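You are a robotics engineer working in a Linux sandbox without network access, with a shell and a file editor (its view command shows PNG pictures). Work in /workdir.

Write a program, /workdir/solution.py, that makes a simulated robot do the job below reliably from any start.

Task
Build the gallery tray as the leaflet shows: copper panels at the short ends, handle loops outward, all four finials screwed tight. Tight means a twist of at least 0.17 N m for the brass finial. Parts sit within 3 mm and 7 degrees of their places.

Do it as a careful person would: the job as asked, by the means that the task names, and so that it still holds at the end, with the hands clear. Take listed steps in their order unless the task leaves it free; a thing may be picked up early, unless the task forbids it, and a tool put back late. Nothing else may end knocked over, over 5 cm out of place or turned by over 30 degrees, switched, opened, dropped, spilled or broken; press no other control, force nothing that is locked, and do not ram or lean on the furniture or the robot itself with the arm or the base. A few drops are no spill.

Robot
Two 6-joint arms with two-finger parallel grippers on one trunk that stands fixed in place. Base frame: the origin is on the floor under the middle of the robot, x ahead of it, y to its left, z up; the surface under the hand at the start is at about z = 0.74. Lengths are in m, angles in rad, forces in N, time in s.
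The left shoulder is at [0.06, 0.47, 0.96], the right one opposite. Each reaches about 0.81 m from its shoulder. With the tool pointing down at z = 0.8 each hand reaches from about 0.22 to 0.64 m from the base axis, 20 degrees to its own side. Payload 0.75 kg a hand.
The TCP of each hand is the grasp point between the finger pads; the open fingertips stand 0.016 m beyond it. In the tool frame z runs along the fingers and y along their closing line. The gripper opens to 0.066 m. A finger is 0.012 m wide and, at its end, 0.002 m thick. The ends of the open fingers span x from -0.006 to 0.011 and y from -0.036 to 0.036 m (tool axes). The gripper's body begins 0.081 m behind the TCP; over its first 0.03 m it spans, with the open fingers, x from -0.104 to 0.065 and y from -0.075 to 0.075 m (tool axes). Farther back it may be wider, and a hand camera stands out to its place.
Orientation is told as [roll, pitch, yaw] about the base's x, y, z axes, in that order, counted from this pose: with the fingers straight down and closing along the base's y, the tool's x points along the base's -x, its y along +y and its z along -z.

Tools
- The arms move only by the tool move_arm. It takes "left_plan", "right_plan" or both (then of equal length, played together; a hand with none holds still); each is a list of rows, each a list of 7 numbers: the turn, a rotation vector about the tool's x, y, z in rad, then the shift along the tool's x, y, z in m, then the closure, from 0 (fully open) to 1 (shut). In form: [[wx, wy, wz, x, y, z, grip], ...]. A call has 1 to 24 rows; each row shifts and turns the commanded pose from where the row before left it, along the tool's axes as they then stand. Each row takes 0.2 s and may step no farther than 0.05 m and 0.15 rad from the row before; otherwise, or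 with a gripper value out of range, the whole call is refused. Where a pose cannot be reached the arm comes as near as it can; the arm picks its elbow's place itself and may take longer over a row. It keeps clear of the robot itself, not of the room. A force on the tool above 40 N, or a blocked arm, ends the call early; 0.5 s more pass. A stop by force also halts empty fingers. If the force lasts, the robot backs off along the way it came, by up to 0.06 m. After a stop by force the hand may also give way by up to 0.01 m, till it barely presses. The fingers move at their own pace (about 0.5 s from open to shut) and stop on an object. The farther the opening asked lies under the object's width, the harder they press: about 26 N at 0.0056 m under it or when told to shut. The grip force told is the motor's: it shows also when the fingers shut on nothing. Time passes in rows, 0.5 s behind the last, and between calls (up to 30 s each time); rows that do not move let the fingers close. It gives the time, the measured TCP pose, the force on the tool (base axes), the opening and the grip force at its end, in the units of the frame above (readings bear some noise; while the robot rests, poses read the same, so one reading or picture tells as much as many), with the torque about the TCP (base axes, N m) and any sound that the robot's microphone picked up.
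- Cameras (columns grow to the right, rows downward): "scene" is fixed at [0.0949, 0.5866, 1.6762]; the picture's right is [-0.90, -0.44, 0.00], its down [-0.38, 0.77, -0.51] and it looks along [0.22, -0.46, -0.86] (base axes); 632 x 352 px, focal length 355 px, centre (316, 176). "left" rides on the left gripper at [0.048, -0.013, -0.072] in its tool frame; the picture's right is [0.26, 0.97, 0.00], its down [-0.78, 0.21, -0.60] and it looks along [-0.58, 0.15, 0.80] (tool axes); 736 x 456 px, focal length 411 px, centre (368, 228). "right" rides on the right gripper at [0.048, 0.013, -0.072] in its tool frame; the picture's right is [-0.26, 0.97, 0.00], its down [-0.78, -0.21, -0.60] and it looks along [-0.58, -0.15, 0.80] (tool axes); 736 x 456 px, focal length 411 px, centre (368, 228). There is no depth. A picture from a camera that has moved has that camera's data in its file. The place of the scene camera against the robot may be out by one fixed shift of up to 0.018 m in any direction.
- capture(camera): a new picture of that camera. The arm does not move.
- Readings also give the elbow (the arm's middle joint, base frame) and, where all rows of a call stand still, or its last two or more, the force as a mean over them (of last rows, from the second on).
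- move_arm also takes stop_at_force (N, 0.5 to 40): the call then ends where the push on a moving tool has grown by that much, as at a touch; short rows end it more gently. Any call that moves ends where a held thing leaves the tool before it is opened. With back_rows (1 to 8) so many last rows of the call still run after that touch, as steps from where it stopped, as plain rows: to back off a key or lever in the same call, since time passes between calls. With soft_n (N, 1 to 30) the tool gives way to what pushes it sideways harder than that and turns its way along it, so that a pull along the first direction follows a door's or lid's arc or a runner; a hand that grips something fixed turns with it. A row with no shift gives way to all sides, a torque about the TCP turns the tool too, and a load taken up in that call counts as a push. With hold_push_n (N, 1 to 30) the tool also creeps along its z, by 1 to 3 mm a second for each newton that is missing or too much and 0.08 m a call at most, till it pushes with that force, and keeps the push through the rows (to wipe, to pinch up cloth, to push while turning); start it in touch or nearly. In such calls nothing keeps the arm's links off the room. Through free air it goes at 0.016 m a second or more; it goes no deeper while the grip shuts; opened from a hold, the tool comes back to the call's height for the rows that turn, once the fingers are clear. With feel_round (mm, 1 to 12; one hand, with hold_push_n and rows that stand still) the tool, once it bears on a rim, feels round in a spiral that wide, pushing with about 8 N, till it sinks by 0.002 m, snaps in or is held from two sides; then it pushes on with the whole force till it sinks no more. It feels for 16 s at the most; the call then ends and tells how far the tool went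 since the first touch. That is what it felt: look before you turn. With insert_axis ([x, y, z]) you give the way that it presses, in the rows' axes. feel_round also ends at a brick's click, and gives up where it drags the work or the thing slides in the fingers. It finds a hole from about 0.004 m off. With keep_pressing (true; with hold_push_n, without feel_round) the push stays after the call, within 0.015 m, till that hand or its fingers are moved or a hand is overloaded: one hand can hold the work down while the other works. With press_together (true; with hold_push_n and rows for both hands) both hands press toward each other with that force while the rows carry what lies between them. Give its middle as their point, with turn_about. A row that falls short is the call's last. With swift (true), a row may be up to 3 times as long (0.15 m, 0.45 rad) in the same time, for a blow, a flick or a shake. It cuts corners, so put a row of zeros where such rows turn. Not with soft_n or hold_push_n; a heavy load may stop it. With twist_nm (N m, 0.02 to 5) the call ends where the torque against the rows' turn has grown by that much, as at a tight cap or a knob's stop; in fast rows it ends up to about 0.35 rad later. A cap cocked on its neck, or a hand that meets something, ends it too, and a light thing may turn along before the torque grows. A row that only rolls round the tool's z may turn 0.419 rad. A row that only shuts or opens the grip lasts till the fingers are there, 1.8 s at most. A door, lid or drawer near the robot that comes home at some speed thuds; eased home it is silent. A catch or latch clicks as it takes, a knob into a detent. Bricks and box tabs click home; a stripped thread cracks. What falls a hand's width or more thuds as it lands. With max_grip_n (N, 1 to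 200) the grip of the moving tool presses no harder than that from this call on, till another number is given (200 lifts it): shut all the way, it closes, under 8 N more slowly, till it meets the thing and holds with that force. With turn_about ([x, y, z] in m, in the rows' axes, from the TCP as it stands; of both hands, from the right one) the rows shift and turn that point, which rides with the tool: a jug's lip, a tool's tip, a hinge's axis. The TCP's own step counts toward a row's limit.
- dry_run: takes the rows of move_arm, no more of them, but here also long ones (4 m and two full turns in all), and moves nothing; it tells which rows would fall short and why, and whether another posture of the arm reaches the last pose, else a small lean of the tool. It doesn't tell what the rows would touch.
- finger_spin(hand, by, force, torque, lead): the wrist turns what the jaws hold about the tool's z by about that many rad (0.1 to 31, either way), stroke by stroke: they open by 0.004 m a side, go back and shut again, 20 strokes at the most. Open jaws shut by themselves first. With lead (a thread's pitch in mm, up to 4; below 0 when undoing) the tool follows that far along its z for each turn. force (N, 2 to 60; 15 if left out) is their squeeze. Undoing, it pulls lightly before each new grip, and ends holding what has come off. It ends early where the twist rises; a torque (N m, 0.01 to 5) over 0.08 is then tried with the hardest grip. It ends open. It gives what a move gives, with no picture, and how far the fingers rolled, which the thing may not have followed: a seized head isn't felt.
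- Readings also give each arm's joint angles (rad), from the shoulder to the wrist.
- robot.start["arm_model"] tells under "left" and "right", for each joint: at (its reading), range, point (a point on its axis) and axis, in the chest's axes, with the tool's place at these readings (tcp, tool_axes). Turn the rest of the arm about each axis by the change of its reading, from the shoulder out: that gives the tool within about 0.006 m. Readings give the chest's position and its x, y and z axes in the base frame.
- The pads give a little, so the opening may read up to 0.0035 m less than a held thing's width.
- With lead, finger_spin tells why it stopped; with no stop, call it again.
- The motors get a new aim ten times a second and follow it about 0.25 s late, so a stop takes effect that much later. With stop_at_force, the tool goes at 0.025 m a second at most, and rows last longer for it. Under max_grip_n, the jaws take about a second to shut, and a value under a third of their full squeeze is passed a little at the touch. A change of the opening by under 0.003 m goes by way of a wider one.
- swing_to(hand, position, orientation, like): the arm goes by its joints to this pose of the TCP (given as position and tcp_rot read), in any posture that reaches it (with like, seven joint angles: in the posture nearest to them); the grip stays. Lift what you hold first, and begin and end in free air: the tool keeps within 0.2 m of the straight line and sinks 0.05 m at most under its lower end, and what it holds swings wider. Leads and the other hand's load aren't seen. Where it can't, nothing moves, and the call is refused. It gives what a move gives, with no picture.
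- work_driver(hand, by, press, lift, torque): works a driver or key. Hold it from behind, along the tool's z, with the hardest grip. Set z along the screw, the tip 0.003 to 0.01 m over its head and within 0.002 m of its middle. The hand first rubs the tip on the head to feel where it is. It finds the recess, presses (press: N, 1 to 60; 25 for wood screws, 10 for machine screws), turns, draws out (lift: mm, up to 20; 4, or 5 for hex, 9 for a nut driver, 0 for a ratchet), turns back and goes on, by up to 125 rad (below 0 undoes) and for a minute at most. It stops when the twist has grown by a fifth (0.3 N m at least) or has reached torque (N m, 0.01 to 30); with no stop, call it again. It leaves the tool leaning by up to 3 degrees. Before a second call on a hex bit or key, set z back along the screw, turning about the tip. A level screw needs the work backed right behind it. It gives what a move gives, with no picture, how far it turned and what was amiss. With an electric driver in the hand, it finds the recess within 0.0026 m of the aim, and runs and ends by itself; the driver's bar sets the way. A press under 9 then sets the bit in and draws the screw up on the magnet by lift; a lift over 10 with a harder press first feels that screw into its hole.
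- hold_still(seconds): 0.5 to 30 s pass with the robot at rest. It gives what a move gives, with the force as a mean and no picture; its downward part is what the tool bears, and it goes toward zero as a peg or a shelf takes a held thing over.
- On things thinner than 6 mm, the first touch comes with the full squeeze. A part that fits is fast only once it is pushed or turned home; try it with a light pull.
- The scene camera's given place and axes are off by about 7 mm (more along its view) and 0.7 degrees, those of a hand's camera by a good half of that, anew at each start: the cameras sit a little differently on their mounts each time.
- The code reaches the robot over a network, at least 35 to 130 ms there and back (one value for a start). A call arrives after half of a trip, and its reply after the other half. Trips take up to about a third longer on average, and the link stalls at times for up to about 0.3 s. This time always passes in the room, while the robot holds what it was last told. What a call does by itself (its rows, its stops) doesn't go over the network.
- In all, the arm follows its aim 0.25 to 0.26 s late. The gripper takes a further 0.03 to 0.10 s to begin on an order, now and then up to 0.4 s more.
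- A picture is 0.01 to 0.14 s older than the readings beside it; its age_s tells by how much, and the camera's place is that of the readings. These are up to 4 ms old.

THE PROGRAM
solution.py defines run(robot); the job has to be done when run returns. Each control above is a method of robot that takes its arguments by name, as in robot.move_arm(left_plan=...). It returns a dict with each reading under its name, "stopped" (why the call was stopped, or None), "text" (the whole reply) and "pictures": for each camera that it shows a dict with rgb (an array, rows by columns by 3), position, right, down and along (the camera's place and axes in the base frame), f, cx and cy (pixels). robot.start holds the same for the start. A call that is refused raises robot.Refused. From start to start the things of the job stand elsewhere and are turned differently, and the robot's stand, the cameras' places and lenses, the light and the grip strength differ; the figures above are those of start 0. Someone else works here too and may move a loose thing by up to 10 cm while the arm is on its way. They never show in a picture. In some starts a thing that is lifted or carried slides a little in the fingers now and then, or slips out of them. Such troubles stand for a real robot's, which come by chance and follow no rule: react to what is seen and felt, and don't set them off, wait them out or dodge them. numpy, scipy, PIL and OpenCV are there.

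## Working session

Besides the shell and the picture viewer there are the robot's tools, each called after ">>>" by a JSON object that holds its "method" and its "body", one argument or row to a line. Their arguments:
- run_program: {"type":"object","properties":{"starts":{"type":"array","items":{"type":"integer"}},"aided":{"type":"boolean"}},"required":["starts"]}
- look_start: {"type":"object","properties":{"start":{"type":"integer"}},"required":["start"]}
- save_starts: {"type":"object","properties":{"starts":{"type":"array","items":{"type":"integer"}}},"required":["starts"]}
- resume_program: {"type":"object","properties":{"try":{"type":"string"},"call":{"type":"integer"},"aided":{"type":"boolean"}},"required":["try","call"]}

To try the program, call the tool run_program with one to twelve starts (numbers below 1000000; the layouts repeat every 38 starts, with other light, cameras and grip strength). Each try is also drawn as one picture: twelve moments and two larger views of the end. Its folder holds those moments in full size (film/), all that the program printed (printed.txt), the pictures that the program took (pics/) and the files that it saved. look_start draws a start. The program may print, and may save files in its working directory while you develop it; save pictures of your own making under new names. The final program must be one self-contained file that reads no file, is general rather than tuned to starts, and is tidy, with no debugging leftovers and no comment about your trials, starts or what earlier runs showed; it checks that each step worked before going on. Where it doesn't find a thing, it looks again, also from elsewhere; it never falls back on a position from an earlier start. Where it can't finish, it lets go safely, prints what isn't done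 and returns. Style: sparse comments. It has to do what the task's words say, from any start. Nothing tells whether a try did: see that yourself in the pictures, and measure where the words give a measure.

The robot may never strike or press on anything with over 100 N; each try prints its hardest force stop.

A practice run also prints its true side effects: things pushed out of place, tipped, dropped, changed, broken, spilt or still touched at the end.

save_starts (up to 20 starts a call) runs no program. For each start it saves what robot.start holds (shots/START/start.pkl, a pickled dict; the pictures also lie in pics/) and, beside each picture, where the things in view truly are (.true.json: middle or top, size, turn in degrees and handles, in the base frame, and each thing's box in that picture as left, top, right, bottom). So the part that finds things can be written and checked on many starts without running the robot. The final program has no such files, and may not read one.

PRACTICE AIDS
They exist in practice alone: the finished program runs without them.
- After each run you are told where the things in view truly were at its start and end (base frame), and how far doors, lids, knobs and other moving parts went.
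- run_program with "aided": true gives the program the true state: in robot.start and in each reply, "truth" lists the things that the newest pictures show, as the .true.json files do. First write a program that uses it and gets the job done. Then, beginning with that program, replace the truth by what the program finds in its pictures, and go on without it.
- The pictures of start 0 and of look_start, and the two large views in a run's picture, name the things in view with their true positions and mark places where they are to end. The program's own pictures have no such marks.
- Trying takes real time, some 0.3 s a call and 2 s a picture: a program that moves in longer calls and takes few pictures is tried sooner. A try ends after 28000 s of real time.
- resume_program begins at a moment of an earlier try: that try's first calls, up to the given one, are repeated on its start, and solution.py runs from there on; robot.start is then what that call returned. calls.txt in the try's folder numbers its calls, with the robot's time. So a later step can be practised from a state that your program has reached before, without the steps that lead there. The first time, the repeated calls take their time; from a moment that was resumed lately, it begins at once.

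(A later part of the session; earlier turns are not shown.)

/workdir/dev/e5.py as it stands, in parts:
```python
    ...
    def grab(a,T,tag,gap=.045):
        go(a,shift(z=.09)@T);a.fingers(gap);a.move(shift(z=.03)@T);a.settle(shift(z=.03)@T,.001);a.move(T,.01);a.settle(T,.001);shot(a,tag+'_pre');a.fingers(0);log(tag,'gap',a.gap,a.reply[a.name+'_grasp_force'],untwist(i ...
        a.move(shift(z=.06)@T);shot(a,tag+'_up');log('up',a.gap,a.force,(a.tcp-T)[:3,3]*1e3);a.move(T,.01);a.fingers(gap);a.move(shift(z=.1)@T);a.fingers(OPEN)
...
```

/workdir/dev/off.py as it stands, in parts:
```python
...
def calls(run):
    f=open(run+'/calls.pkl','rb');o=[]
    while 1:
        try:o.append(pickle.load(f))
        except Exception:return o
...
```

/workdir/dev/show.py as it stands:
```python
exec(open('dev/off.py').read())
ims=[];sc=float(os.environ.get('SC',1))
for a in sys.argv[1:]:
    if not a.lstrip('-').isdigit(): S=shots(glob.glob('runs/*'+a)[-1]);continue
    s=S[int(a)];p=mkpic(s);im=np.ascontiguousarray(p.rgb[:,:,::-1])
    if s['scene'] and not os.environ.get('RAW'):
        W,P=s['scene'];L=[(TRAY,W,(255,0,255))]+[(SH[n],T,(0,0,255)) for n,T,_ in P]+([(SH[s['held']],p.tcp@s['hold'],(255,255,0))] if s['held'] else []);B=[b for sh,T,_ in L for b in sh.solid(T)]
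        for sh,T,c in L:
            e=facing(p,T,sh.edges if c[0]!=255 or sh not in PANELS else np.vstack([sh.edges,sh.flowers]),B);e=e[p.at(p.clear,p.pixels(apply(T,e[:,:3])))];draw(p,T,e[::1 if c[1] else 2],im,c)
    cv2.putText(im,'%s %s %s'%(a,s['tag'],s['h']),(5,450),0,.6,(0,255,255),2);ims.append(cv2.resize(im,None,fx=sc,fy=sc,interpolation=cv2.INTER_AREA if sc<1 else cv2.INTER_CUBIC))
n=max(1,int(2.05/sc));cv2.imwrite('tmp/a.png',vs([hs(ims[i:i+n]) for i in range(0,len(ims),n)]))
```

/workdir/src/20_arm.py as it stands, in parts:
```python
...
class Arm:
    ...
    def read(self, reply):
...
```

```bash
cd /workdir; cat src/70_build.py
```

```text
# ---------------------------------------------------------------- handling the parts

PITCH = 0.001
TIGHT = 0.3


class Lost(Failed):
    def __init__(self, part):
        super().__init__(f"a {part.shape.name} is not where it was")
        self.part = part


class Handler(Workplace):
    def see_tray(self, pic, near, least=40, play=1):
        """Refits the tray; tells whether the picture pins it down at the pose near."""
        scene, arm = self.scene, pic.arm
        boxes = scene.boxes(arm.part) + (arm.part.shape.solid(pic.tcp @ arm.hold) if arm.part else [])
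        T = flat(*scene.tray[:2, 3], TABLE + FLOOR, yaw_of(scene.tray))
        frame = pose(T[:3, :3], [*near[:2, 3], TABLE + FLOOR])
        fit = refit(pic, T, facing(pic, scene.tray, TRAY.edges, boxes), frame, np.array([1, 1, 15 * play, 2.5 * play, 2.5 * play, 0.5]) * MM)
        log('    tray', fit.count, fit.match, fit.x * 1e3, fit.doubt * 1e3)
        if fit.count < least or fit.match < 0.55:
            return False
        scene.move_tray(fit.pose)
        return fit.doubt[3:5].max() < 0.0004

    def see_load(self, pic):
        """Refits the held part, which can only have slid or turned between the pads."""
        arm, shape = pic.arm, pic.arm.part.shape
        edges = np.vstack([shape.edges, shape.flowers]) if shape in PANELS else shape.edges
        T = pic.tcp @ arm.hold
        fit = refit(pic, T, facing(pic, T, edges, shape.solid(T)), pic.tcp @ shift(z=0.01),
                    np.array([10, 60, 15, 2.5, 0.4, 2]) * MM)
        log('    load', fit.count, fit.match, fit.x * 1e3, fit.doubt * 1e3)
        if fit.match > 0.4:
            arm.hold = inv(pic.tcp) @ fit.pose
        return fit.match > 0.4

    def see_part(self, pic, part, play):
        fit = locate(pic, part.shape, part.pose, self.scene.boxes(part), play)
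        log('    part', *((fit.count, fit.match, fit.colour, untwist(inv(part.pose) @ fit.pose) * 1e3) if fit else ['none']))
        seen = bool(fit) and fit.match + fit.colour / 2 > 0.88
        if seen:
            part.pose = fit.pose
        return seen

    def find_tray(self, arm):
        """Looks at the whole tray, wherever it has got to."""
        scene = self.scene
        for aside in (0, 0), (0, 0.07), (0, -0.07), (0.07, 0), (-0.07, 0):
            pic = self.look_at(scene.tray[:3, 3] + [*aside, 0], [arm], distance=0.3)
            if pic:
                if self.see_tray(pic, scene.tray, 150):
                    return
                before = scene.tray
                for T in tray_guesses(pic):
                    scene.move_tray(T @ flat(0, 0, 0, PI * (angle(T, before) > PI / 2)))
                    if self.see_tray(pic, T, 150, 2):
                        return
                scene.move_tray(before)
        raise Failed("the tray is not to be seen")

    def seek(self, shape, point):
        """Looks for a missing part, first round the point, then all over the table."""
        scene = self.scene
        rests = [shift(z=z) @ T for T in RESTS[shape] for z in (TABLE, TABLE + FLOOR)] + [IN_RACK] * (shape in PANELS)
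        point = np.r_[point[:2], TABLE + 0.02]
        others = sorted(self.table_points(), key=lambda p: norm(p - point))
        for pic in itertools.chain(self.sweep([point]), self.sweep(others)):
            for _, fit in sorted([s for rest in rests for s in scene.sight(pic, shape, rest)], key=lambda s: -s[1].count)[:2]:
                log('    sighted', fit.match, fit.seen, fit.pose[:3, 3] * 1e3, fit.pose[2, 2])
                close = self.look_at(apply(fit.pose, shape.middle), distance=0.22, turns=(40, -40, 80, -80))
                if close:
                    scene.gather([pic, close], [s for rest in rests for s in scene.sight(close, shape, rest)])
                if not scene.missing(shape):
                    log('    found', scene.parts[-1].score, scene.parts[-1].middle * 1e3, scene.parts[-1].pose[2, 2])
                    return

    def holds(self, arm):
        width = GRIPS[arm.part.shape].width
        return max(0.001, width - 0.0035) < arm.gap < width + 0.002

    def check_grip(self, arm):
        if not self.holds(arm):
            raise Failed(f"the {arm.part.shape.name} is not in the fingers")

    def take(self, move):
        arm, part, grip = move.arm, move.part, GRIPS[move.part.shape]
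        part.pose = part.pose @ move.turn

        def grasp(height=0):
            return shift(z=height) @ part.pose @ move.grasp

        if part.slot is None:
            pic = self.look_at((part.middle + grasp()[:3, 3]) / 2, [arm], distance=0.21, near=grasp())
            if not pic or not self.see_part(pic, part, 0.004):
                raise Lost(part)
        over = part.shape.heights(part.pose)[1] + 0.022 - grasp()[2, 3]
        self.travel(arm, hover(grasp(), 0.02))
        arm.spread(max(grip.opening, 0.036))
        arm.ease(grasp(over + 0.015), 0.02)
        arm.ease(grasp(over + 0.006))
        if part.slot is None and not self.see_part(arm.look(), part, 0.002):
            log('    NOT SEEN CLOSE')
        arm.spread(grip.opening)
        arm.ease(grasp(over))
        arm.move(grasp(), 0.006)
        log('    at grasp', untwist(inv(grasp()) @ arm.tcp) * 1e3)
        if (arm.tcp - grasp())[2, 3] > 0.002:
            arm.move(grasp(-min(0.004, (arm.tcp - grasp())[2, 3])))
        if (arm.tcp - grasp())[2, 3] > 0.005:
            raise Failed(f"the fingers do not get down to the {part.shape.name}")
        arm.fingers(0)
        arm.part, arm.hold = part, twist(untwist(inv(arm.tcp) @ grasp()) * [0, 1, 0, 1, 0, 1]) @ inv(move.grasp)
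        log('    gap', arm.gap * 1e3, untwist(inv(grasp()) @ arm.tcp) * 1e3)
        self.check_grip(arm)

    def carry(self, arm, to, on_tray):
        """Brings the held part over the pose to, by way of a pose that shows the tray; tells whether it is there."""
        scene = self.scene
        T = to @ inv(arm.hold)
        T = hover(T, T[2, 3] - arm.part.shape.heights(to)[0])
        self.rise(arm)
        self.check_grip(arm)
        boxes = scene.boxes(arm.part)

        def worth(P):
            view = View(arm, arm.motors(P))
            edges = facing(view, scene.tray, TRAY.edges[::3], boxes + arm.part.shape.solid(P @ arm.hold))
            across = 1 - edges[view.shows(apply(scene.tray, edges[:, :3])), 3:5] ** 2
            return min(across.sum(0).min(), 30) - 50 * apart(P, T)

        drawn_back = [shift(*rot_z(yaw_of(T)) @ X * d) @ T for d in (-0.04, 0.04, 0.08, 0.12, 0.16, 0.2, 0.25)]
        self.travel(arm, max([T] + [P for P in drawn_back if on_tray and free_cost(arm, P, boxes) < np.inf], key=worth))
        self.check_grip(arm)
        pic = arm.look()
        self.see_load(pic)
        return self.see_tray(pic, to)

    def height_over(self, arm, to):
        middle = arm.part.shape.middle
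        return (apply(arm.tcp @ arm.hold, middle) - apply(to, middle))[2]

    def thread(self, arm, place, entry, sway):
        """Lowers the load past an opening while the wrist sways it round; tells whether it went in."""
        T, end = place() @ inv(arm.hold), max(entry - 0.009, -0.002)
        poses, size = [], np.array([1 / HAND, 1 / HAND, 0.5 / max(0.02, arm.part.shape.half[0])]) * sway
        for k, height in enumerate(np.linspace(entry + 0.002, entry - 0.004, 14)):
            turn = rot(size * [np.cos(1.1 * k), np.sin(1.1 * k), np.sin(0.7 * k)])
            poses.append(shift(z=height) @ T @ shift(z=-HAND) @ pose(turn) @ shift(z=HAND))
        arm.follow(arm.line(poses[0], 0.004) + poses[1:] + arm.line(shift(z=end) @ T, 0.002, poses[-1]))
        height = self.height_over(arm, place())
        log('    thread', entry * 1e3, (height - entry) * 1e3, (arm.tcp - T)[:2, 3] * 1e3, arm.force)
        return height < entry - (0.0028 if arm.part.shape is FINIAL else 0.0045)

    def enter(self, arm, place, entries, sway):
        """Lines the load up with its seat and lowers it there; where it catches, it is lifted out again."""
        def goal(height):
            return shift(z=height) @ place() @ inv(arm.hold)

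        def sinks():
            for entry in entries:
                if not self.thread(arm, place, entry, sway):
                    return False
            if arm.part.shape is FINIAL:
                return True
            for height in [*np.arange(entry - 0.016, 0.004, -0.013), -0.002]:
                arm.move(goal(height), 0.004)
                log('    sink', height * 1e3, self.height_over(arm, place()) * 1e3, (arm.tcp - goal(0))[:2, 3] * 1e3, arm.force)
                if self.height_over(arm, place()) > height + 0.0055:
                    return False
            return True

        arm.ease(goal(entries[0] + 0.018))
        arm.ease(goal(entries[0] + 0.012))
        self.check_grip(arm)
        pic = arm.look()
        self.see_load(pic)
        self.see_tray(pic, goal(0))
        if self.height_over(arm, place()) < entries[0] + 0.008:
            arm.move(goal(entries[0] + 0.018))
        arm.ease(goal(entries[0] + 0.006))
        if sinks():
            return True
        arm.move(goal(entries[0] + 0.028), 0.008)
        return False

    def give(self, arm, target, slot=None):
        part, scene, grip = arm.part, self.scene, GRIPS[arm.part.shape]
        on_tray, seat = scene.over_tray(target[:3, 3]), inv(scene.tray) @ target

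        def place():
            return scene.tray @ seat if on_tray else target

        if not self.carry(arm, target, on_tray) and on_tray:
            self.find_tray(arm)
        T = place() @ inv(arm.hold)
        T = hover(T, T[2, 3] - part.shape.heights(target)[0])
        if apart(T, arm.tcp) > 0.01:
            self.travel(arm, T)
        if slot is not None or part.shape in PANELS and abs(target[2, 1]) < 0.3:
            entries = [0.0475, 0.038] if part.shape is POST and abs(seat[0, 3]) < 0.01 else grip.entries if on_tray else [0.01]
            if not any(self.enter(arm, place, entries, grip.sway * k) for k in (1, 1.3, 1.8, 1, 2.5, 1.5)):
                raise Failed(f"the {part.shape.name} does not go in")
        else:
            arm.move(shift(z=-0.001) @ place() @ inv(arm.hold), 0.006)
        log('    seated', self.height_over(arm, place()) * 1e3, (arm.tcp @ arm.hold - place())[:2, 3] * 1e3, arm.force)
        self.check_grip(arm)
        if part.shape is FINIAL and slot is not None:
            self.screw(arm, slot)
        part.pose, part.slot, arm.part = place(), slot, None
        arm.fingers(grip.opening)
        pic = self.look_at(0.8 * part.middle + 0.2 * scene.tray[:3, 3], [arm], distance=0.23, near=arm.tcp)
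        if pic:
            self.see_tray(pic, part.pose)
            keep = part.pose
            self.see_part(pic, part, 0.002)
            part.pose = keep

    def pull_tray(self, step):
        """Slides the tray by a part that sits on its middle line; tells whether there was one to hold."""
        scene, moves = self.scene, []
        for part in scene.riders():
            lever = (part.middle - scene.tray[:3, 3]) * [1, 1, 0]
            if part.slot is not None and norm(np.cross(lever, step)) < 0.01 * norm(step):
                to = shift(*step) @ part.pose
                take = grip_costs(self.arms, part.shape, part.pose, scene.boxes(part))
                moves.append(Move(self.arms, part, take, grip_costs(self.arms, part.shape, to, []), to))
                moves[-1].cost += DETOUR * (lever @ step < 0)
        move = min(moves, key=lambda m: m.cost, default=None)
        if move is None or move.cost == np.inf:
            return False
        arm, start = move.arm, scene.tray
        log('PULL', step * 1e3, move.part.shape.name, move.cost, arm.name)
        self.take(move)
        before = arm.tcp
        for _ in range(2):
            arm.move(shift(*(step - (arm.tcp - before)[:3, 3])[:2]) @ arm.true_pose(arm.goal), 0.004)
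            log('    pulled', (arm.tcp - before)[:3, 3] * 1e3, arm.force)
        arm.move(arm.tcp)
        scene.move_tray(shift(*(arm.tcp - before)[:2, 3]) @ start)
        arm.part = None
        arm.fingers(GRIPS[move.part.shape].opening)
        self.find_tray(arm)
        return True

    def slide_rail(self, rail, arm, touch, step):
        """Draws a rail over the table with the shut fingers' tip in one of its holes."""
        def at(height):
            return shift(z=height) @ rail.pose @ touch

        pic = self.look_at(rail.middle, [arm], distance=0.3, near=at(0))
        if not pic or not self.see_part(pic, rail, 0.004):
            raise Lost(rail)
        arm.spread(0)
        self.travel(arm, hover(at(0), 0.02))
        for height in 0.025, 0.016, 0.008:
            arm.ease(at(height), 0.02)
        arm.move(at(-0.007), 0.003)
        before = arm.tcp
        log('    pressed', (arm.tcp - at(0))[:3, 3] * 1e3, arm.force)
        arm.move(shift(*step) @ at(-0.007), 0.005)
        log('    slid', (arm.tcp - at(0))[:3, 3] * 1e3, arm.force)
        rail.pose = shift(*(arm.tcp - before)[:2, 3]) @ rail.pose
        arm.move(shift(z=0.008) @ arm.tcp, 0.002)
        pic = self.look_at(rail.middle, [arm], distance=0.3, near=arm.tcp)
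        if not pic or not any(self.see_part(pic, rail, play) for play in (0.008, 0.02)):
            raise Lost(rail)

    def finial_height(self, arm, slot, guess):
        pic = arm.look()
        self.see_tray(pic, self.scene.tray @ slot)
        T = shift(z=guess) @ self.scene.tray @ slot
        fit = refit(pic, T, facing(pic, T, FINIAL.edges, FINIAL.solid(T)), T, np.array([3, 3, 0.01, 0.7, 0.7, 3]) * MM)
        log('    finial', fit.match, fit.x[3:] * 1e3, (guess + fit.x[5]) * 1e3)
        return guess + fit.x[5] if fit.match > 0.3 else None

    def screw(self, arm, slot):
        """Runs the held finial down its thread in light strokes, then tightens it with the full grip."""
        def regrip(start):
            arm.fingers(0.036)
            arm.move(shift(z=0.012) @ arm.true_pose(arm.goal))
            if not arm.in_step:
                arm.trim = trim
            arm.roll(start - arm.goal[5])
            seen = self.finial_height(arm, slot, height)
            T = tool((self.scene.tray @ slot)[:3, 3] + (height + 0.021) * Z, yaw_of(arm.true_pose(arm.goal)) + PI)
            arm.ease(shift(z=0.005) @ T)
            arm.ease(T)
            arm.spread(0)
            return seen

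        height, trim = 0.0065, arm.trim
        for _ in range(12):
            turn = 2.85 - arm.goal[5]
            stopped = arm.roll(turn, twist_nm=0.08, max_grip_n=9)
            log('    stroke', arm.q[5], arm.twist, arm.force, arm.gap * 1e3, (arm.tcp - self.scene.tray @ slot)[:3, 3] * 1e3)
            height = 0 if stopped else max(0, height - PITCH * turn / 2 / PI)
            regrip(-1 if stopped else -2.85)
            if stopped:
                break
        for _ in range(14):
            arm.roll(0.15, max_grip_n=200)
            log('    tighten', arm.q[5], (arm.goal - arm.q)[5] * 1e3, arm.twist, arm.force, arm.gap * 1e3)
            if arm.twist > TIGHT:
                break


class Builder(Handler):
    def halfway_places(self, part):
        """Free places where a part can be set down to be taken anew, the handiest for both arms first."""
        scene, shape = self.scene, part.shape
        if shape in PANELS:
            places = [scene.tray @ S for S in [slot(0, 0, 0, 90)] + scene.open_slots(shape)]
            return [T for T in places if all(apart(T, other.pose) > 0.045 for other in scene.parts)]
        turns = {FINIAL: [0], POST: (0, 30, 60), RAIL: (0, 15, -15), HANDLE: range(0, 360, 30)}[shape]
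        places, boxes = [], scene.boxes(part)
        for p, turn in itertools.product(grid(range(220, 621, 15), range(-240, 241, 30), [0]), turns):
            T = flat(*p[:2], TABLE + FLOOR * scene.over_tray(p), yaw_of(scene.tray) + turn * DEG)
            if scene.on_table(apply(T, shape.corners)):
                room = clearance(apply(shift(z=0.02 * scene.over_tray(p)) @ T, shape.edges[::3, :3]), 0, boxes + PLATFORM)
                if room > 0.008:
                    places.append((norm(p[:2] - [0.3, 0]) - 3 * room + RANDOM.uniform(0, 0.1), T))
        return [T for _, T in sorted(places, key=lambda place: place[0])[:50]]

    def best_slide(self, rail, give):
        """The slide that makes a rail handiest: cost, arm, the tool's pose in the rail's frame, and step."""
        scene, boxes = self.scene, self.scene.boxes(rail)

        def awkward(arm, T):
            return pose_cost(arm, T, hand_balls(0, arm.side), boxes) if arm.reaches(hover(T, 0.02)) else np.inf

        touches = [(arm, hole, tool(rail.middle + rail.pose[:3, 0] * hole + RAIL.half[2] * Z, yaw * DEG, tilt * DEG)
                    @ shift(*-FINGER[0][0])) for arm, hole, yaw, tilt in
                   itertools.product(self.arms, (-0.125, 0, 0.125), range(0, 360, 15), (25, 35, 45))]
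        touches = [touch for touch in touches if awkward(touch[0], touch[2]) < np.inf]
        outline, options = apply(rail.pose, RAIL.edges[::4, :3]), [(np.inf,)]
        for step in grid(range(-90, 91, 15), range(-120, 121, 40), [0]):
            if step.any() and scene.on_table(apply(rail.pose, RAIL.corners * 0.7) + step) and all(
                    clearance(outline + u * step, 0, boxes) > 0.013 * u for u in (0.25, 0.5, 0.75, 1)):
                take = grip_costs(self.arms, RAIL, shift(*step) @ rail.pose, boxes)
                cost = Move(self.arms, rail, take, give, rail.pose).cost + 10 * norm(step)
                along, across, _ = step @ rail.pose[:3, :3]
                options += [(cost + awkward(arm, T) + awkward(arm, shift(*step) @ T) + 0.5 * T[:3, 2] @ step / norm(step),
                             arm, inv(rail.pose) @ T, step) for arm, hole, T in touches
                            if cost < min(o[0] for o in options) and (not hole or along * np.sign(hole) > 4 * abs(across))]
        return min(options, key=lambda o: o[0])

    def plan(self, parts, slots):
        """The best move for one of these parts: straight to a slot if that is easy, or else halfway."""
        scene, arms, shape = self.scene, self.arms, parts[0].shape
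        takes = [grip_costs(arms, shape, part.pose, scene.boxes(part)) for part in parts]
        gives = [grip_costs(arms, shape, scene.tray @ S, scene.boxes(*parts), shape is FINIAL) for S in slots]
        moves = [[Move(arms, part, take, give, scene.tray @ S, S) for S, give in zip(slots, gives)]
                 for part, take in zip(parts, takes)]
        pairs = zip(*linear_sum_assignment([[min(move.cost, 100) for move in row] for row in moves]))
        # Panels change hands in open slots, so the hardest goes first; other parts make room for each other.
        for i, j in sorted(pairs, key=lambda pair: moves[pair[0]][pair[1]].cost, reverse=shape in PANELS):
            best, part = moves[i][j], parts[i]
            for T in self.halfway_places(part) if best.cost > DETOUR else []:
                there = grip_costs(arms, shape, T, scene.boxes(part))
                move = Move(arms, part, takes[i], there, T)
                move.cost += Move(arms, part, there, gives[j], T).cost + DETOUR
                best = min(best, move, key=lambda m: m.cost)
            if shape is RAIL and best.cost > 2 * DETOUR:
                cost, *slide = self.best_slide(part, gives[j])
                if cost + DETOUR < best.cost:
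                    best.cost, best.slide = cost + DETOUR, slide
            best.bound_for = slots[j]
            if best.cost < np.inf:
                break
        return best

    def shift_tray(self, least_x=0.0):
        """Slides the tray, as little as will do, to where the hands reach its corners upright; tells whether it did."""
        scene = self.scene
        boxes = scene.boxes(TRAY, *scene.riders()) + PLATFORM
        outline = apply(scene.tray, slab(147, 84.5, -9, 0, 5)[:, :3])

        def strain(step):
            corners = [tool((scene.tray @ S)[:3, 3] + step + 0.04 * Z) for S in SLOTS[FINIAL]]
            stretch = max(min(arm.stretch(T) for arm in self.arms) for T in corners)
            return max(0, stretch - 0.565) + max(0, least_x - scene.tray[0, 3] - step[0]) + 0.1 * norm(step)

        def free(a, b):
            return all(scene.on_table(apply(shift(*s) @ scene.tray, TRAY.corners[:8] * 0.8))
                       and clearance(outline + s, 0, boxes) > 0.012 for s in (a / 2, a, a + b / 2, a + b) if s.any())

        ways = [(scene.tray[:3, 1] * y, scene.tray[:3, 0] * x) for x, y, _ in grid(*[range(-120, 121, 15)] * 2, [0])]
        ways.sort(key=lambda way: strain(sum(way)) + 0.008 * sum(step.any() for step in way))
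        way = next(way for way in ways if free(*way))
        return strain(np.zeros(3)) > 0.015 and any([step.any() and self.pull_tray(step) for step in way])

    def recover(self, trouble):
        """Gets the hands free again after a step has failed."""
        scene, arm = self.scene, self.busy
        part = trouble.part if isinstance(trouble, Lost) else arm.part
        if arm.part and self.holds(arm):
            self.give(arm, part.pose, part.slot)
        elif part:
            self.last_seen = arm.tcp[:3, 3] if arm.part else part.middle
            scene.parts.remove(part)
            if arm.part:
                arm.part = None
                arm.fingers(max(arm.gap + 0.01, GRIPS[part.shape].opening))
        self.rise(arm)

    def advance(self, shape):
        scene = self.scene
        if scene.missing(shape):
            self.seek(shape, self.last_seen)
        if not scene.loose(shape):
            raise Failed(f"a {shape.name} is nowhere to be seen")
        if shape is FINIAL:
            self.shift_tray()
        parts, slots = scene.loose(shape), scene.open_slots(shape)
        for _ in range(3):
            move = self.plan(parts, slots)
            if move.cost > 3 * DETOUR and self.shift_tray(0.395 * (shape is RAIL)):
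                move = self.plan(parts, slots)
            if move.cost == np.inf:
                raise Failed(f"a {shape.name} or its place is out of reach")
            log_move(self, move)
            if move.slide:
                self.slide_rail(move.part, *move.slide)
            else:
                self.take(move)
                self.give(move.arm, move.to, move.slot)
            if move.part.slot is not None:
                break
            parts, slots = [move.part], [move.bound_for]

    def build(self, shapes=SLOTS):
        self.last_seen = self.scene.tray[:3, 3]
        for shape in shapes:
            troubles = 0
            for _ in range(4 * len(SLOTS[shape]) + 6):
                if not self.scene.open_slots(shape) or troubles > 2:
                    break
                try:
                    save_state(self)
                    self.advance(shape)
                except Failed as trouble:
                    log('TROUBLE', trouble)
                    troubles += 1
                    self.recover(trouble)
```

```bash
cd /workdir; cat tmp/h4.py; echo ------; cat tmp/h5.py; echo -----; cat tmp/lg.sh; cat tmp/st.py; ls runs; ls tmp | head -100; free -m; nproc; df -h /workdir | tail -1
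```

```text
exec(open('dev/off.py').read())
np.set_printoptions(precision=1)
def held_panels(pat='018'):
  for run in sorted(glob.glob('runs/%s_*'%pat)):
    S=shots(run);I=[i for i,s in enumerate(S) if s['held'] and 'panel' in s['held'] and s['tag']=='carry' and not S[i-1]['held']]
    st=FakeRobot(pickle.load(open(run+'/calls.pkl','rb')))
    for i in I[:6]:
      for j in (i,i+1):
        s=dict(S[j]);a=Arm(st,s['h']);d=(inv(a.reading)@camera_pose(st.start['pictures'][s['h']]))[:3,3]-np.array([48.35,-12.8*a.side,-72.35])*MM;s['tcp']=s['tcp']@shift(*d)
        if s['held']: yield run[-2:],j,mkpic(s),s['tcp']@shift(-d[0],0,-d[2])@S[i]['hold'],SH[s['held']]
CELL=.0004
def petals():
    im=np.zeros((141,331),np.float32)
    for x in (-37.5,-12.5,12.5,37.5):
        for k in range(8):
            a=(k+.5)*PI/4;cv2.ellipse(im,((165+(x+7.9*np.cos(a))/.4,70+7.9*np.sin(a)/.4),(7.8/.4,4.2/.4),a/DEG),1,-1)
    return im
PET=petals()
def face(p,T,shape,img):
    sd=np.sign(apply(inv(T),p.camera[:3,3])[1]);F=T@shift(0,sd*.0015,.0195)@pose(rot_x(-PI/2));return p.from_above(img,F,(.066,.028),CELL)
def act(p,T,shape,mode):
    im=face(p,T,shape,np.log(p.soft+15));ok=face(p,T,shape,p.clear.astype(np.float32))>.99;ok=cv2.erode(ok.astype(np.uint8),np.ones((5,5)))
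    if mode==0:
        g=norm(cv2.Sobel(cv2.GaussianBlur(im,(0,0),.8),-1,1,0),axis=2);g=g/(g+.5);t=np.abs(cv2.Sobel(cv2.GaussianBlur(PET,(0,0),1.5),-1,1,0))
    else:
        base=np.median(im[35:105][ok[35:105]>0],0);g=norm(im-base,axis=2);g=g/(g+.25);t=PET
    hp=lambda a,w,s:(a-cv2.GaussianBlur(a*w,(0,0),s)/(cv2.GaussianBlur(w,(0,0),s)+1e-3))*w
    return hp(g,ok.astype(np.float32),12),hp(t,np.ones_like(t),12)
if __name__=='__main__':
  ims=[]
  for r,j,p,T,sh in held_panels():
    o=[]
    for mode in (0,1):
        g,t=act(p,T,sh,mode);c=cv2.matchTemplate(np.pad(g,20),t,cv2.TM_CCORR);_,m,_,w=cv2.minMaxLoc(c);c2=c.copy();cv2.circle(c2,w,6,0,-1);o+=[(w[0]-20)*.4,(w[1]-20)*.4,10*c2.max()/m]
    print(r,j,p.arm.name[0],np.array(o),end='\n' if len(ims)%2 else ' ');ims.append(0)
------
exec(open('tmp/h4.py').read().split("if __name__")[0])
def flower_pattern(edge):
    x,z=np.meshgrid(np.arange(-165,166)*.4,np.arange(-70,71)*.4)
    w=(x%25-12.5)+1j*z;w=np.abs(w)*np.exp(1j*(np.angle(w)%(PI/4)-PI/8))
    return ((np.hypot((w.real-7.9)/3.9,w.imag/2.1)<1)*(np.abs(x)<50)+edge*(np.abs(z)>19.5)).astype(np.float32)
def find(p,T,sh,edge,pen):
    g,_=act(p,T,sh,1);t=flower_pattern(edge);t=cv2.GaussianBlur(t,(0,0),1)-cv2.GaussianBlur(t,(0,0),12);best=[];v,u=np.nonzero(g);c0=(np.median(u),70.)
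    for a in np.arange(-.3,.31,.015):
        M=cv2.getRotationMatrix2D(c0,a/DEG,1);tt=cv2.warpAffine(t,M,(331,141));c=cv2.matchTemplate(np.pad(g,28),tt,cv2.TM_CCORR);_,m,_,w=cv2.minMaxLoc(c)
        m/=norm(g)*norm(t*(g!=0));best.append((m*(1-pen*min(abs(a),.05)),(w[0]-28)*.4,(w[1]-28)*.4,a*1e3))
    return max(best)
R=[];N=[]
for r,j,p,T,sh in held_panels():
    R.append([find(p,T,sh,e,pen) for e,pen in ((0,0),(.5,0),(1,0),(0,.5),(.5,.5))]);N.append((r,j))
R=np.array(R);ok=np.abs(R[:,0,2])<2.3
for k in range(5): print(k,'score %.2f min %.2f'%(R[:,k,0].mean(),R[:,k,0].min()),'std',R[ok,k,1:].std(0),'pair',np.sqrt(np.mean(np.clip((R[::2,k,1:]-R[1::2,k,1:])**2,0,[9,9,3600]),0)))
for n,r in list(zip(N,R))[::2]: print(*n,'%.2f'%r[0,0],r[0,1:],r[1,1:],end=' | ' if n[1]%2 else '\n')
-----
#!/bin/bash
# lg.sh RUN from to
awk -v a=$2 -v b=$3 '{n=substr($1,2)+0; if ($1 ~ /^\[/ && n>=a && n<=b) print}' /workdir/runs/$1/log.txt | grep -v -E "${4:-ease}" | sed -E 's/ +/ /g; s/\[ /[/g; s/ \]/]/g; s/([0-9])\.([] ])/\1\2/g' | cut -c1-${W:-200}
import sys,glob,re
for run in sorted(glob.glob('runs/%s*'%sys.argv[1])):
    o=[];ent=None
    for l in open(run+'/log.txt'):
        w=l.split()
        if len(w)<4: continue
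        if w[3]=='MOVE': o.append([w[4][0]+("'" if 'RELAY' in l else '>' if 'SLIDE' in l else ''),0]);ent=None
        if w[3]=='thread' and o:
            ent=ent or w[4]
            o[-1][1]+=w[4]==ent
        if w[3]=='TROUBLE' and o: o[-1][0]='!'+o[-1][0]
    print(run.split('start')[1].rjust(4),' '.join(a+(str(n) if n>1 else '') for a,n in o),w[1])
002_start1
004_start0
005_start0
006_start24
006_start3
006_start6
006_start9
007_start24
007_start3
007_start6
007_start9
008_start0
008_start3
008_start6
009_start3
009_start6
010_start6
011_start39
011_start40
011_start46
011_start63
011_start64
011_start75
012_start6
013_start0
014_start0
014_start13
014_start15
015_start0
015_start13
015_start15
015_start20
015_start28
015_start29
016_start28
017_start28
018_start1
018_start13
018_start15
018_start19
018_start20
018_start3
018_start6
018_start8
019_start19
019_start20
006_start24.cal
006_start3.cal
006_start6.cal
006_start9.cal
008_start0.cal
008_start3.cal
009_start3.cal
009_start6.cal
a.png
b.png
c1.py
c2.py
det39.pkl
det75.pkl
eyes.pkl
f1.py
f2.py
f3.py
f4.py
f5.py
f6.py
f7.py
f8.py
f9.py
h1.py
h2.py
h3.py
h4.py
h5.py
k1.py
k2.py
k3.py
k4.py
lg.sh
m0.png
m1.py
m12.png
m2.py
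m24.png
m3.py
m36.png
m4.py
m5.py
m6.py
m7.py
m8.py
m9.py
n1.py
n2.py
n3.py
n4.py
n5.py
n6.py
n7.py
n8.py
n9.py
o0.txt
o1
o1.txt
o2
p1.py
p2.py
p3.py
s
s8
st.py
traces.pkl
v1.py
               total        used        free      shared  buff/cache   available
Mem:            3984         338        3130          13         743        3646
Swap:              0           0           0
2
/dev/vda        252G  3.9G   78G   5% /
```

View /workdir/start0/pics/000_scene.png

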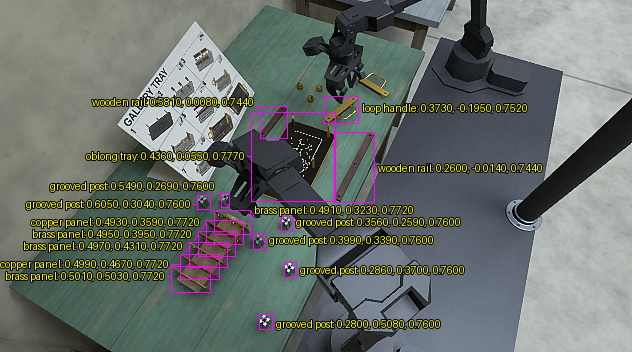

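```bash
cd /workdir; export OMP_NUM_THREADS=1; python3 tmp/st.py 018; grep -n MOVE runs/018_start6/log.txt | sed -E 's/ +/ /g' | cut -c1-140; W=150 tmp/lg.sh 018_start6 205 235 xxx
```

```text
   1 p p !p p p p2 p' p b' b b' !b !b'6 !b'6 c' c3 c2 !r 1028s
  13 p p !p p p p p' p b' b3 b4 b b c' !c c !!c' r r !h h h' h f f f' f f' f 1910s
  15 !p p p p p p !p6 p3 b b !b6 b b c c r r h h' h f f !f' f' !!f2 1796s
  19 p p p p p p2 !b6 b !b6 !b6 c5 !c6 !c6 !c6 1284s
  20 p p p p p p' p b b2 b !b6 !b6 !b6 c' !c !!c r !r !r r> r h h' h f f f' f f' f 1853s
   3  139s
   6 p p p p p4 p' p b b b b c' c c r !r> r> r h h' h f4 f f' f f' f 1609s
   8 p p p p p p b b b b c c2 r r> r> !r6 r2 h h' h f f !f' f' !!f 1450s
3:[92 140s p43] MOVE post 0.343 left [540.8 290. 760. ] [316.7 4.8 750. ] 0 0 
26:[117 209s p48] MOVE post 0.41 left [274.4 204.6 759.9] [442.5 129. 750. ] 0 0 
49:[143 248s p53] MOVE post 0.471 left [334.2 475. 760. ] [317.3 129.6 749.6] -10 4 
72:[168 287s p58] MOVE post 0.82 left [518.7 187.6 759.9] [441.5 4.3 750.2] 20 -1 
95:[193 328s p63] MOVE post 1.58 left [243.3 471.9 760.1] [ 315.6 -120.2 750.4] -30 9 
138:[238 409s p71] MOVE post 3.48 left [441.7 515.9 759.9] [265. -30. 740.] 0 0 RELAY 
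151:[255 440s p75] MOVE post 0.356 right [265. -30. 760.] [ 440.2 -121. 750.3] 0 0 
174:[281 482s p80] MOVE brass panel 1.83 left [443.4 240.6 771.5] [441.1 -59.1 750.4] 30 -18 
197:[309 526s p86] MOVE brass panel 0.377 left [441.8 312.8 771.3] [315.8 -57.7 750.7] 10 -1 
219:[333 562s p91] MOVE brass panel 0.217 left [439.5 420.9 771.5] [442. 66.3 750.2] 0 0 
241:[357 597s p96] MOVE brass panel 0.183 left [440.9 348.9 771.5] [317.1 67.5 750.4] 0 0 
263:[381 633s p101] MOVE copper panel 3.64 left [440.7 385. 771.5] [379. 4.6 750.6] 10 -1 RELAY 
285:[405 668s p106] MOVE copper panel 0.277 right [379. 4.1 769.8] [ 378. -120.9 750.4] 10 -1 
307:[430 706s p111] MOVE copper panel 0.177 left [443.9 276.7 771.5] [380.1 129.2 750.1] 0 0 
329:[455 741s p116] MOVE rail 1.62 left [530.5 19.8 744. ] [441.7 3.4 790. ] 30 -23 
350:[479 776s p121] MOVE rail 5.28 left [217.8 82. 744.5] [316.6 4.5 790. ] -20 -93 ('SLIDE', 'left', array([-3. , -3. , -9.1]), 1, array([4
355:[486 797s p124] MOVE rail 5.27 left [217.8 82. 745. ] [316.6 4.5 790. ] -20 -93 ('SLIDE', 'left', array([-3.7, -2.1, -9.1]), 0, array([ 
363:[499 829s p126] MOVE rail 0.787 left [261.3 41.6 744.7] [316.6 4.5 790. ] 0 -20 
384:[522 861s p131] MOVE handle 0.292 right [ 424.6 -379.8 750.5] [ 377.7 -120.7 790.5] 0 0 
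405:[546 901s p136] MOVE handle 7.15 right [ 264.7 -244.6 751. ] [385. 30. 750.] 10 -16 RELAY 
431:[572 941s p144] MOVE handle 1.81 left [366.4 30.3 760.9] [380.1 129.3 789.9] 0 0 
452:[596 980s p149] MOVE finial 1.47 right [ 478.5 -199.4 753.9] [ 441.2 -121.1 803.5] 0 0 
544:[709 1163s p165] MOVE finial 1.48 right [ 551.2 -238.8 754. ] [ 318.4 -121. 803.1] 0 0 
608:[791 1299s p178] MOVE finial 5.01 right [ 401.3 -196. 753.9] [235. 0. 740.] -15 6 RELAY 
621:[808 1333s p182] MOVE finial 1.57 left [235. 0. 754.] [442.3 129.4 803.2] 0 0 
675:[874 1434s p191] MOVE finial 4.77 right [ 531. -318.8 754. ] [250. -30. 740.] 0 0 RELAY 
688:[892 1469s p195] MOVE finial 1.5 left [250. -30. 754.] [315.1 129.1 803.3] 0 0 
[205 349s p66] load 51 0.836 [2.9 -27.2 6.9 -1.3 0.6 3.4] [8.8 40.5 7.3 0.4 0.2 0.6]
[205 349s p66] tray 169 0.824 [0.1 0.4 -0.5 -0.2 0.5 0.6] [1 1 1.2 0.1 0.1 0.2]
[206 350s p66] ease [-2.8 -1.4 1.6] [-4.1 0.6 -7 -0.6 9.5 -4.6] [-5.1 -3.6 -1.7 -4.6 -4.6 -0.6]
[207 351s p66] ease [-2.1 -1.5 1.6] [-3.7 -4.3 5.5 -5.1 -8.5 2.2] [-3.8 -2.1 -3.7 -2.8 -1.7 -1.3]
[208 351s p67] load 55 0.846 [-1.2 7.2 0.1 -0.1 0.1 0.3] [8.9 41 7.4 0.3 0.1 0.6]
[208 351s p67] tray 137 0.846 [-0 0.4 1.4 -0.1 -0 0.4] [1 1 1.3 0.1 0.1 0.2]
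[209 352s p67] ease [-2.5 0.1 -2.6] [-1.6 2 5 -9.2 -1.2 7.3] [-3.3 -2.8 -5.4 0.5 -1.2 -3.9]
[210 357s p67] thread 65 -7.1 [0.2 0.6] [0.2 1.2 0.9]
[211 361s p67] thread 38 -2.35 [0.2 0] [-0.8 5.6 6.1]
[213 365s p67] ease [-0.4 0.1 1.1] [-0.3 -3.1 2.4 -0.6 -0.3 2.8] [-3.2 -1.7 -6.2 0.7 -1.1 -4.9]
[214 366s p67] ease [-0.4 0.6 0.8] [-0.4 -4.9 7 -0.4 -3.9 1] [-3 0 -8.7 0.8 0.3 -5.2]
[215 366s p68] load 56 0.862 [-1 1.4 -0.7 0.1 0 0.1] [9 41.2 7.4 0.3 0.1 0.6]
[215 366s p68] tray 166 0.856 [0.4 0.3 -1.5 0.1 -0.5 0.7] [1 1 1.1 0.1 0.1 0.2]
[216 367s p68] ease [-0.7 -0.3 0.9] [-0.9 -2.4 2.4 -2.7 -2.1 -0.4] [-2.7 0.8 -9.5 1.7 1 -5.1]
[217 372s p68] thread 65 -9.39 [-0.3 -0.5] [-0.7 2.4 2.2]
[218 377s p68] thread 38 -3.03 [-0 -1.3] [-3.4 7.6 8.2]
[220 380s p68] ease [-0.4 -1.5 -0.2] [-1.8 3.6 -5.3 0.1 -1.1 3.2] [-2.1 -0.4 -7.7 1.7 1.4 -6.2]
[221 381s p68] ease [-0.9 -1 -0.4] [-2.3 5.2 -9.8 4.3 8.4 -5] [-1.3 -2.2 -4.3 0.2 -1.6 -4.4]
[222 381s p69] load 54 0.831 [0.3 -14.2 -4.8 0.2 0 0] [9 40.9 7.3 0.2 0.1 0.6]
[222 381s p69] tray 159 0.855 [0.4 0.3 -0.3 0.1 0.2 0.7] [1 1 1.1 0.1 0.1 0.2]
[223 382s p69] ease [-0.1 -0.5 -3.7] [-1.4 6.6 -0.5 2.2 -5.8 -4.2] [-0.8 -4.5 -4.1 -0.6 0.5 -3]
[224 387s p69] thread 65 -3.53 [0.5 -1.1] [-2.3 3.7 7]
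[226 389s p69] ease [1.1 -0.5 0.3] [0.8 1.8 -3.6 1.6 -1.1 -3.4] [-1.1 -5.2 -2.8 -1.1 0.9 -1.8]
[227 390s p69] ease [0.9 0 0.2] [1.4 0.3 -0.7 -0.9 -0.9 0.1] [-1.6 -5.2 -2.6 -0.8 1.2 -1.8]
[228 390s p70] load 54 0.831 [-0.4 -8.7 -1.4 -0 0 -0.1] [8.9 40.3 7.4 0.2 0.1 0.6]
[228 390s p70] tray 177 0.876 [0.4 0.3 -0.2 -0.1 -0.1 0.8] [1 1 1.1 0.1 0.1 0.2]
[229 392s p70] ease [-0.5 -0.5 -1.8] [0.2 3.8 -0.2 -7.3 -2.3 6.9] [-1.6 -6.6 -2.5 1.7 2 -4.2]
[230 396s p70] thread 65 -7.42 [-0.5 0.6] [1 0 0.8]
[231 401s p70] thread 38 -7.11 [-0.5 -0.5] [-0.4 1.8 1.1]
[232 402s p70] sink 22 27 [-0.5 -0.6] [0.2 1.4 3.7]
[233 404s p70] sink 9 13.1 [-0.5 -0.4] [-0.1 -1.2 0.8]
[234 405s p70] sink -2 -0.0992 [-1.1 -0.7] [-1.6 -0.6 1.5]
[234 405s p70] seated -0.0992 [-1.3 -0.8] [-1.6 -0.6 1.5]
```

```bash
cd /workdir; export OMP_NUM_THREADS=1; cat > tmp/s1.py <<'E'
exec(open('dev/off.py').read())
for run in sorted(glob.glob('runs/01[4-9]*')):
    C=calls(run)[1:]
    for i,c in enumerate(C):
        if isinstance(c[2],dict) and c[2].get('stopped') and 'twist' not in c[2]['stopped'] and 'torque' not in c[2]['stopped']:
            h='left' if 'left_plan' in c[1] else 'right'
            j=i-1
            while h+'_position' not in C[j][2]: j-=1
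            p0=np.array(C[j][2][h+'_position']);p1=np.array(c[2][h+'_position'])
            print(run[5:],i,h,c[2]['stopped'][:70],'rows',len(c[1][h+'_plan']),'dt %.1f'%(c[2]['time']-C[j][2]['time']),(p1-p0)*1e3,C[j][2][h+'_finger_gap'],c[2][h+'_finger_gap'],C[j][2][h+'_grasp_force'],'t',int(c[2]['time']))
E
python3 tmp/s1.py; grep -h -o "TROUBLE.*" runs/01[4-8]*/log.txt | sort | uniq -c
```

```text
014_start0 127 left stopped in row 14 (left hand): the held thing left the tool; the comma rows 15 dt 3.5 [  25.8 -166.3   -3.1] 0.0196 0.0 26.2 t 209
015_start13 109 left stopped in row 8 (left hand): the force on the tool passed its limit a rows 10 dt 2.2 [ -0.8   0.  -19.9] 0.0192 0.0192 29.8 t 198
      1 TROUBLE a brass panel is not where it was
      2 TROUBLE a brass panel or its place is out of reach
      3 TROUBLE a copper panel is not where it was
      1 TROUBLE a copper panel is nowhere to be seen
      2 TROUBLE a copper panel or its place is out of reach
      1 TROUBLE a finial is not where it was
      4 TROUBLE a finial or its place is out of reach
      3 TROUBLE a handle or its place is out of reach
      1 TROUBLE a post is not where it was
      1 TROUBLE a rail is not where it was
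      1 TROUBLE stopped in row 3 (left hand): the held thing left the tool; the commanded pose is now the measured one
      1 TROUBLE stopped in row 7 (left hand): the held thing left the tool; the commanded pose is now the measured one
      1 TROUBLE stopped in row 7 (right hand): the held thing left the tool; the commanded pose is now the measured one
      1 TROUBLE stopped in row 8 (left hand): the force on the tool passed its limit at 45 N (the readings are from after the stop); the commanded pose is now the measured one
      1 TROUBLE stopped in row 9 (left hand): the held thing left the tool; the commanded pose is now the measured one
      9 TROUBLE the brass panel does not go in
      4 TROUBLE the copper panel does not go in
      3 TROUBLE the copper panel is not in the fingers
      1 TROUBLE the fingers do not get down to the rail
      1 TROUBLE the finial is not in the fingers
      1 TROUBLE the handle is not in the fingers
      2 TROUBLE the left arm fell short
      2 TROUBLE the post does not go in
      1 TROUBLE the post is not in the fingers
      1 TROUBLE the rail does not go in
      1 TROUBLE the right arm fell shortTraceback (most recent call last):
  File "/workdir/tmp/s1.py", line 10, in <module>
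    print(run[5:],i,h,c[2]['stopped'][:70],'rows',len(c[1][h+'_plan']),'dt %.1f'%(c[2]['time']-C[j][2]['time']),(p1-p0)*1e3,C[j][2][h+'_finger_gap'],c[2][h+'_finger_gap'],C[j][2][h+'_grasp_force'],'t',int(c[2]['time']))
                                                      ~~~~^^^^^^^^^^^
KeyError: 'right_plan'
```

```bash
cd /workdir; export OMP_NUM_THREADS=1; cat > tmp/s1.py <<'E'
exec(open('dev/off.py').read())
for run in sorted(glob.glob('runs/01[4-9]*')):
    C=calls(run)[1:];last={};grab={}
    for i,c in enumerate(C):
        if not isinstance(c[2],dict) or c[0]!='move_arm': continue
        h='left' if 'left_plan' in c[1] else 'right';r=c[2];rows=c[1][h+'_plan']
        if h in last:
            l=last[h];g0,g1=l[h+'_finger_gap'],r[h+'_finger_gap']
            if g0-g1>0.006 and len(rows)==1 and rows[0][6]==1: grab[h]=r
            elif rows[-1][6]==1 and g0>0.001 and g1<0.001 and h in grab:
                print(run[5:],i,h,(r['stopped'] or '-')[:18],'rows',len(rows),'dt %.1f'%(r['time']-l['time']),'since grab %.1f'%(r['time']-grab[h]['time']),(np.array(r[h+'_position'])-grab[h][h+'_position'])*1e3,g0,g1,'t',int(r['time']),{k:v for k,v in r.items() if 'sound' in k or 'heard' in k})
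        last[h]=r
E
python3 tmp/s1.py
```

```text
014_start0 127 left stopped in row 14  rows 15 dt 3.5 since grab 5.9 [  28.3 -166.8  103.4] 0.0196 0.0 t 209 {'heard': 'thud'}
015_start13 173 left - rows 9 dt 2.4 since grab 2.4 [  1.    0.7 105.3] 0.0194 0.0 t 283 {}
018_start1 156 left stopped in row 9 ( rows 9 dt 2.7 since grab 2.7 [  3.8  -3.5 103.6] 0.0195 0.0 t 269 {}
018_start1 380 right stopped in row 7 ( rows 7 dt 2.2 since grab 2.2 [ 3.7  2.3 81.5] 0.0021 0.0 t 627 {}
018_start1 649 right stopped in row 7 ( rows 7 dt 2.9 since grab 12.2 [  9.5 -11.1 139. ] 0.0234 0.0 t 1028 {'heard': 'thud'}
018_start13 153 left stopped in row 3 ( rows 10 dt 1.2 since grab 3.6 [ 0.9 -7.  98.2] 0.0204 0.0 t 261 {}
018_start13 469 right - rows 7 dt 2.0 since grab 2.0 [ 1.4 -1.2 91.9] 0.0022 0.0 t 739 {}
018_start15 100 left stopped in row 7 ( rows 11 dt 2.7 since grab 5.4 [  39.9 -161.2  101.3] 0.019 0.0 t 165 {}
018_start15 890 right - rows 9 dt 2.7 since grab 2.7 [  3.7   2.1 103.4] 0.0216 0.0 t 1577 {}
018_start20 605 right - rows 7 dt 2.1 since grab 2.1 [ 0.9  2.8 93. ] 0.002 0.0 t 967 {}
018_start20 683 left - rows 3 dt 1.9 since grab 61.4 [308.8 136.3 105.5] 0.0656 0.0 t 1090 {}
018_start6 489 left - rows 4 dt 2.2 since grab 60.8 [-315.7   34.4  106.6] 0.0656 0.0 t 815 {}
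018_start8 466 left - rows 4 dt 2.1 since grab 19.1 [-208.    12.9   52.3] 0.0659 0.0 t 747 {}
```

```bash
cd /workdir; export OMP_NUM_THREADS=1; RAW=1 python3 dev/show.py 018_start6 97 112 018_start20 138 018_start6 94
```

```text
(no output)
```

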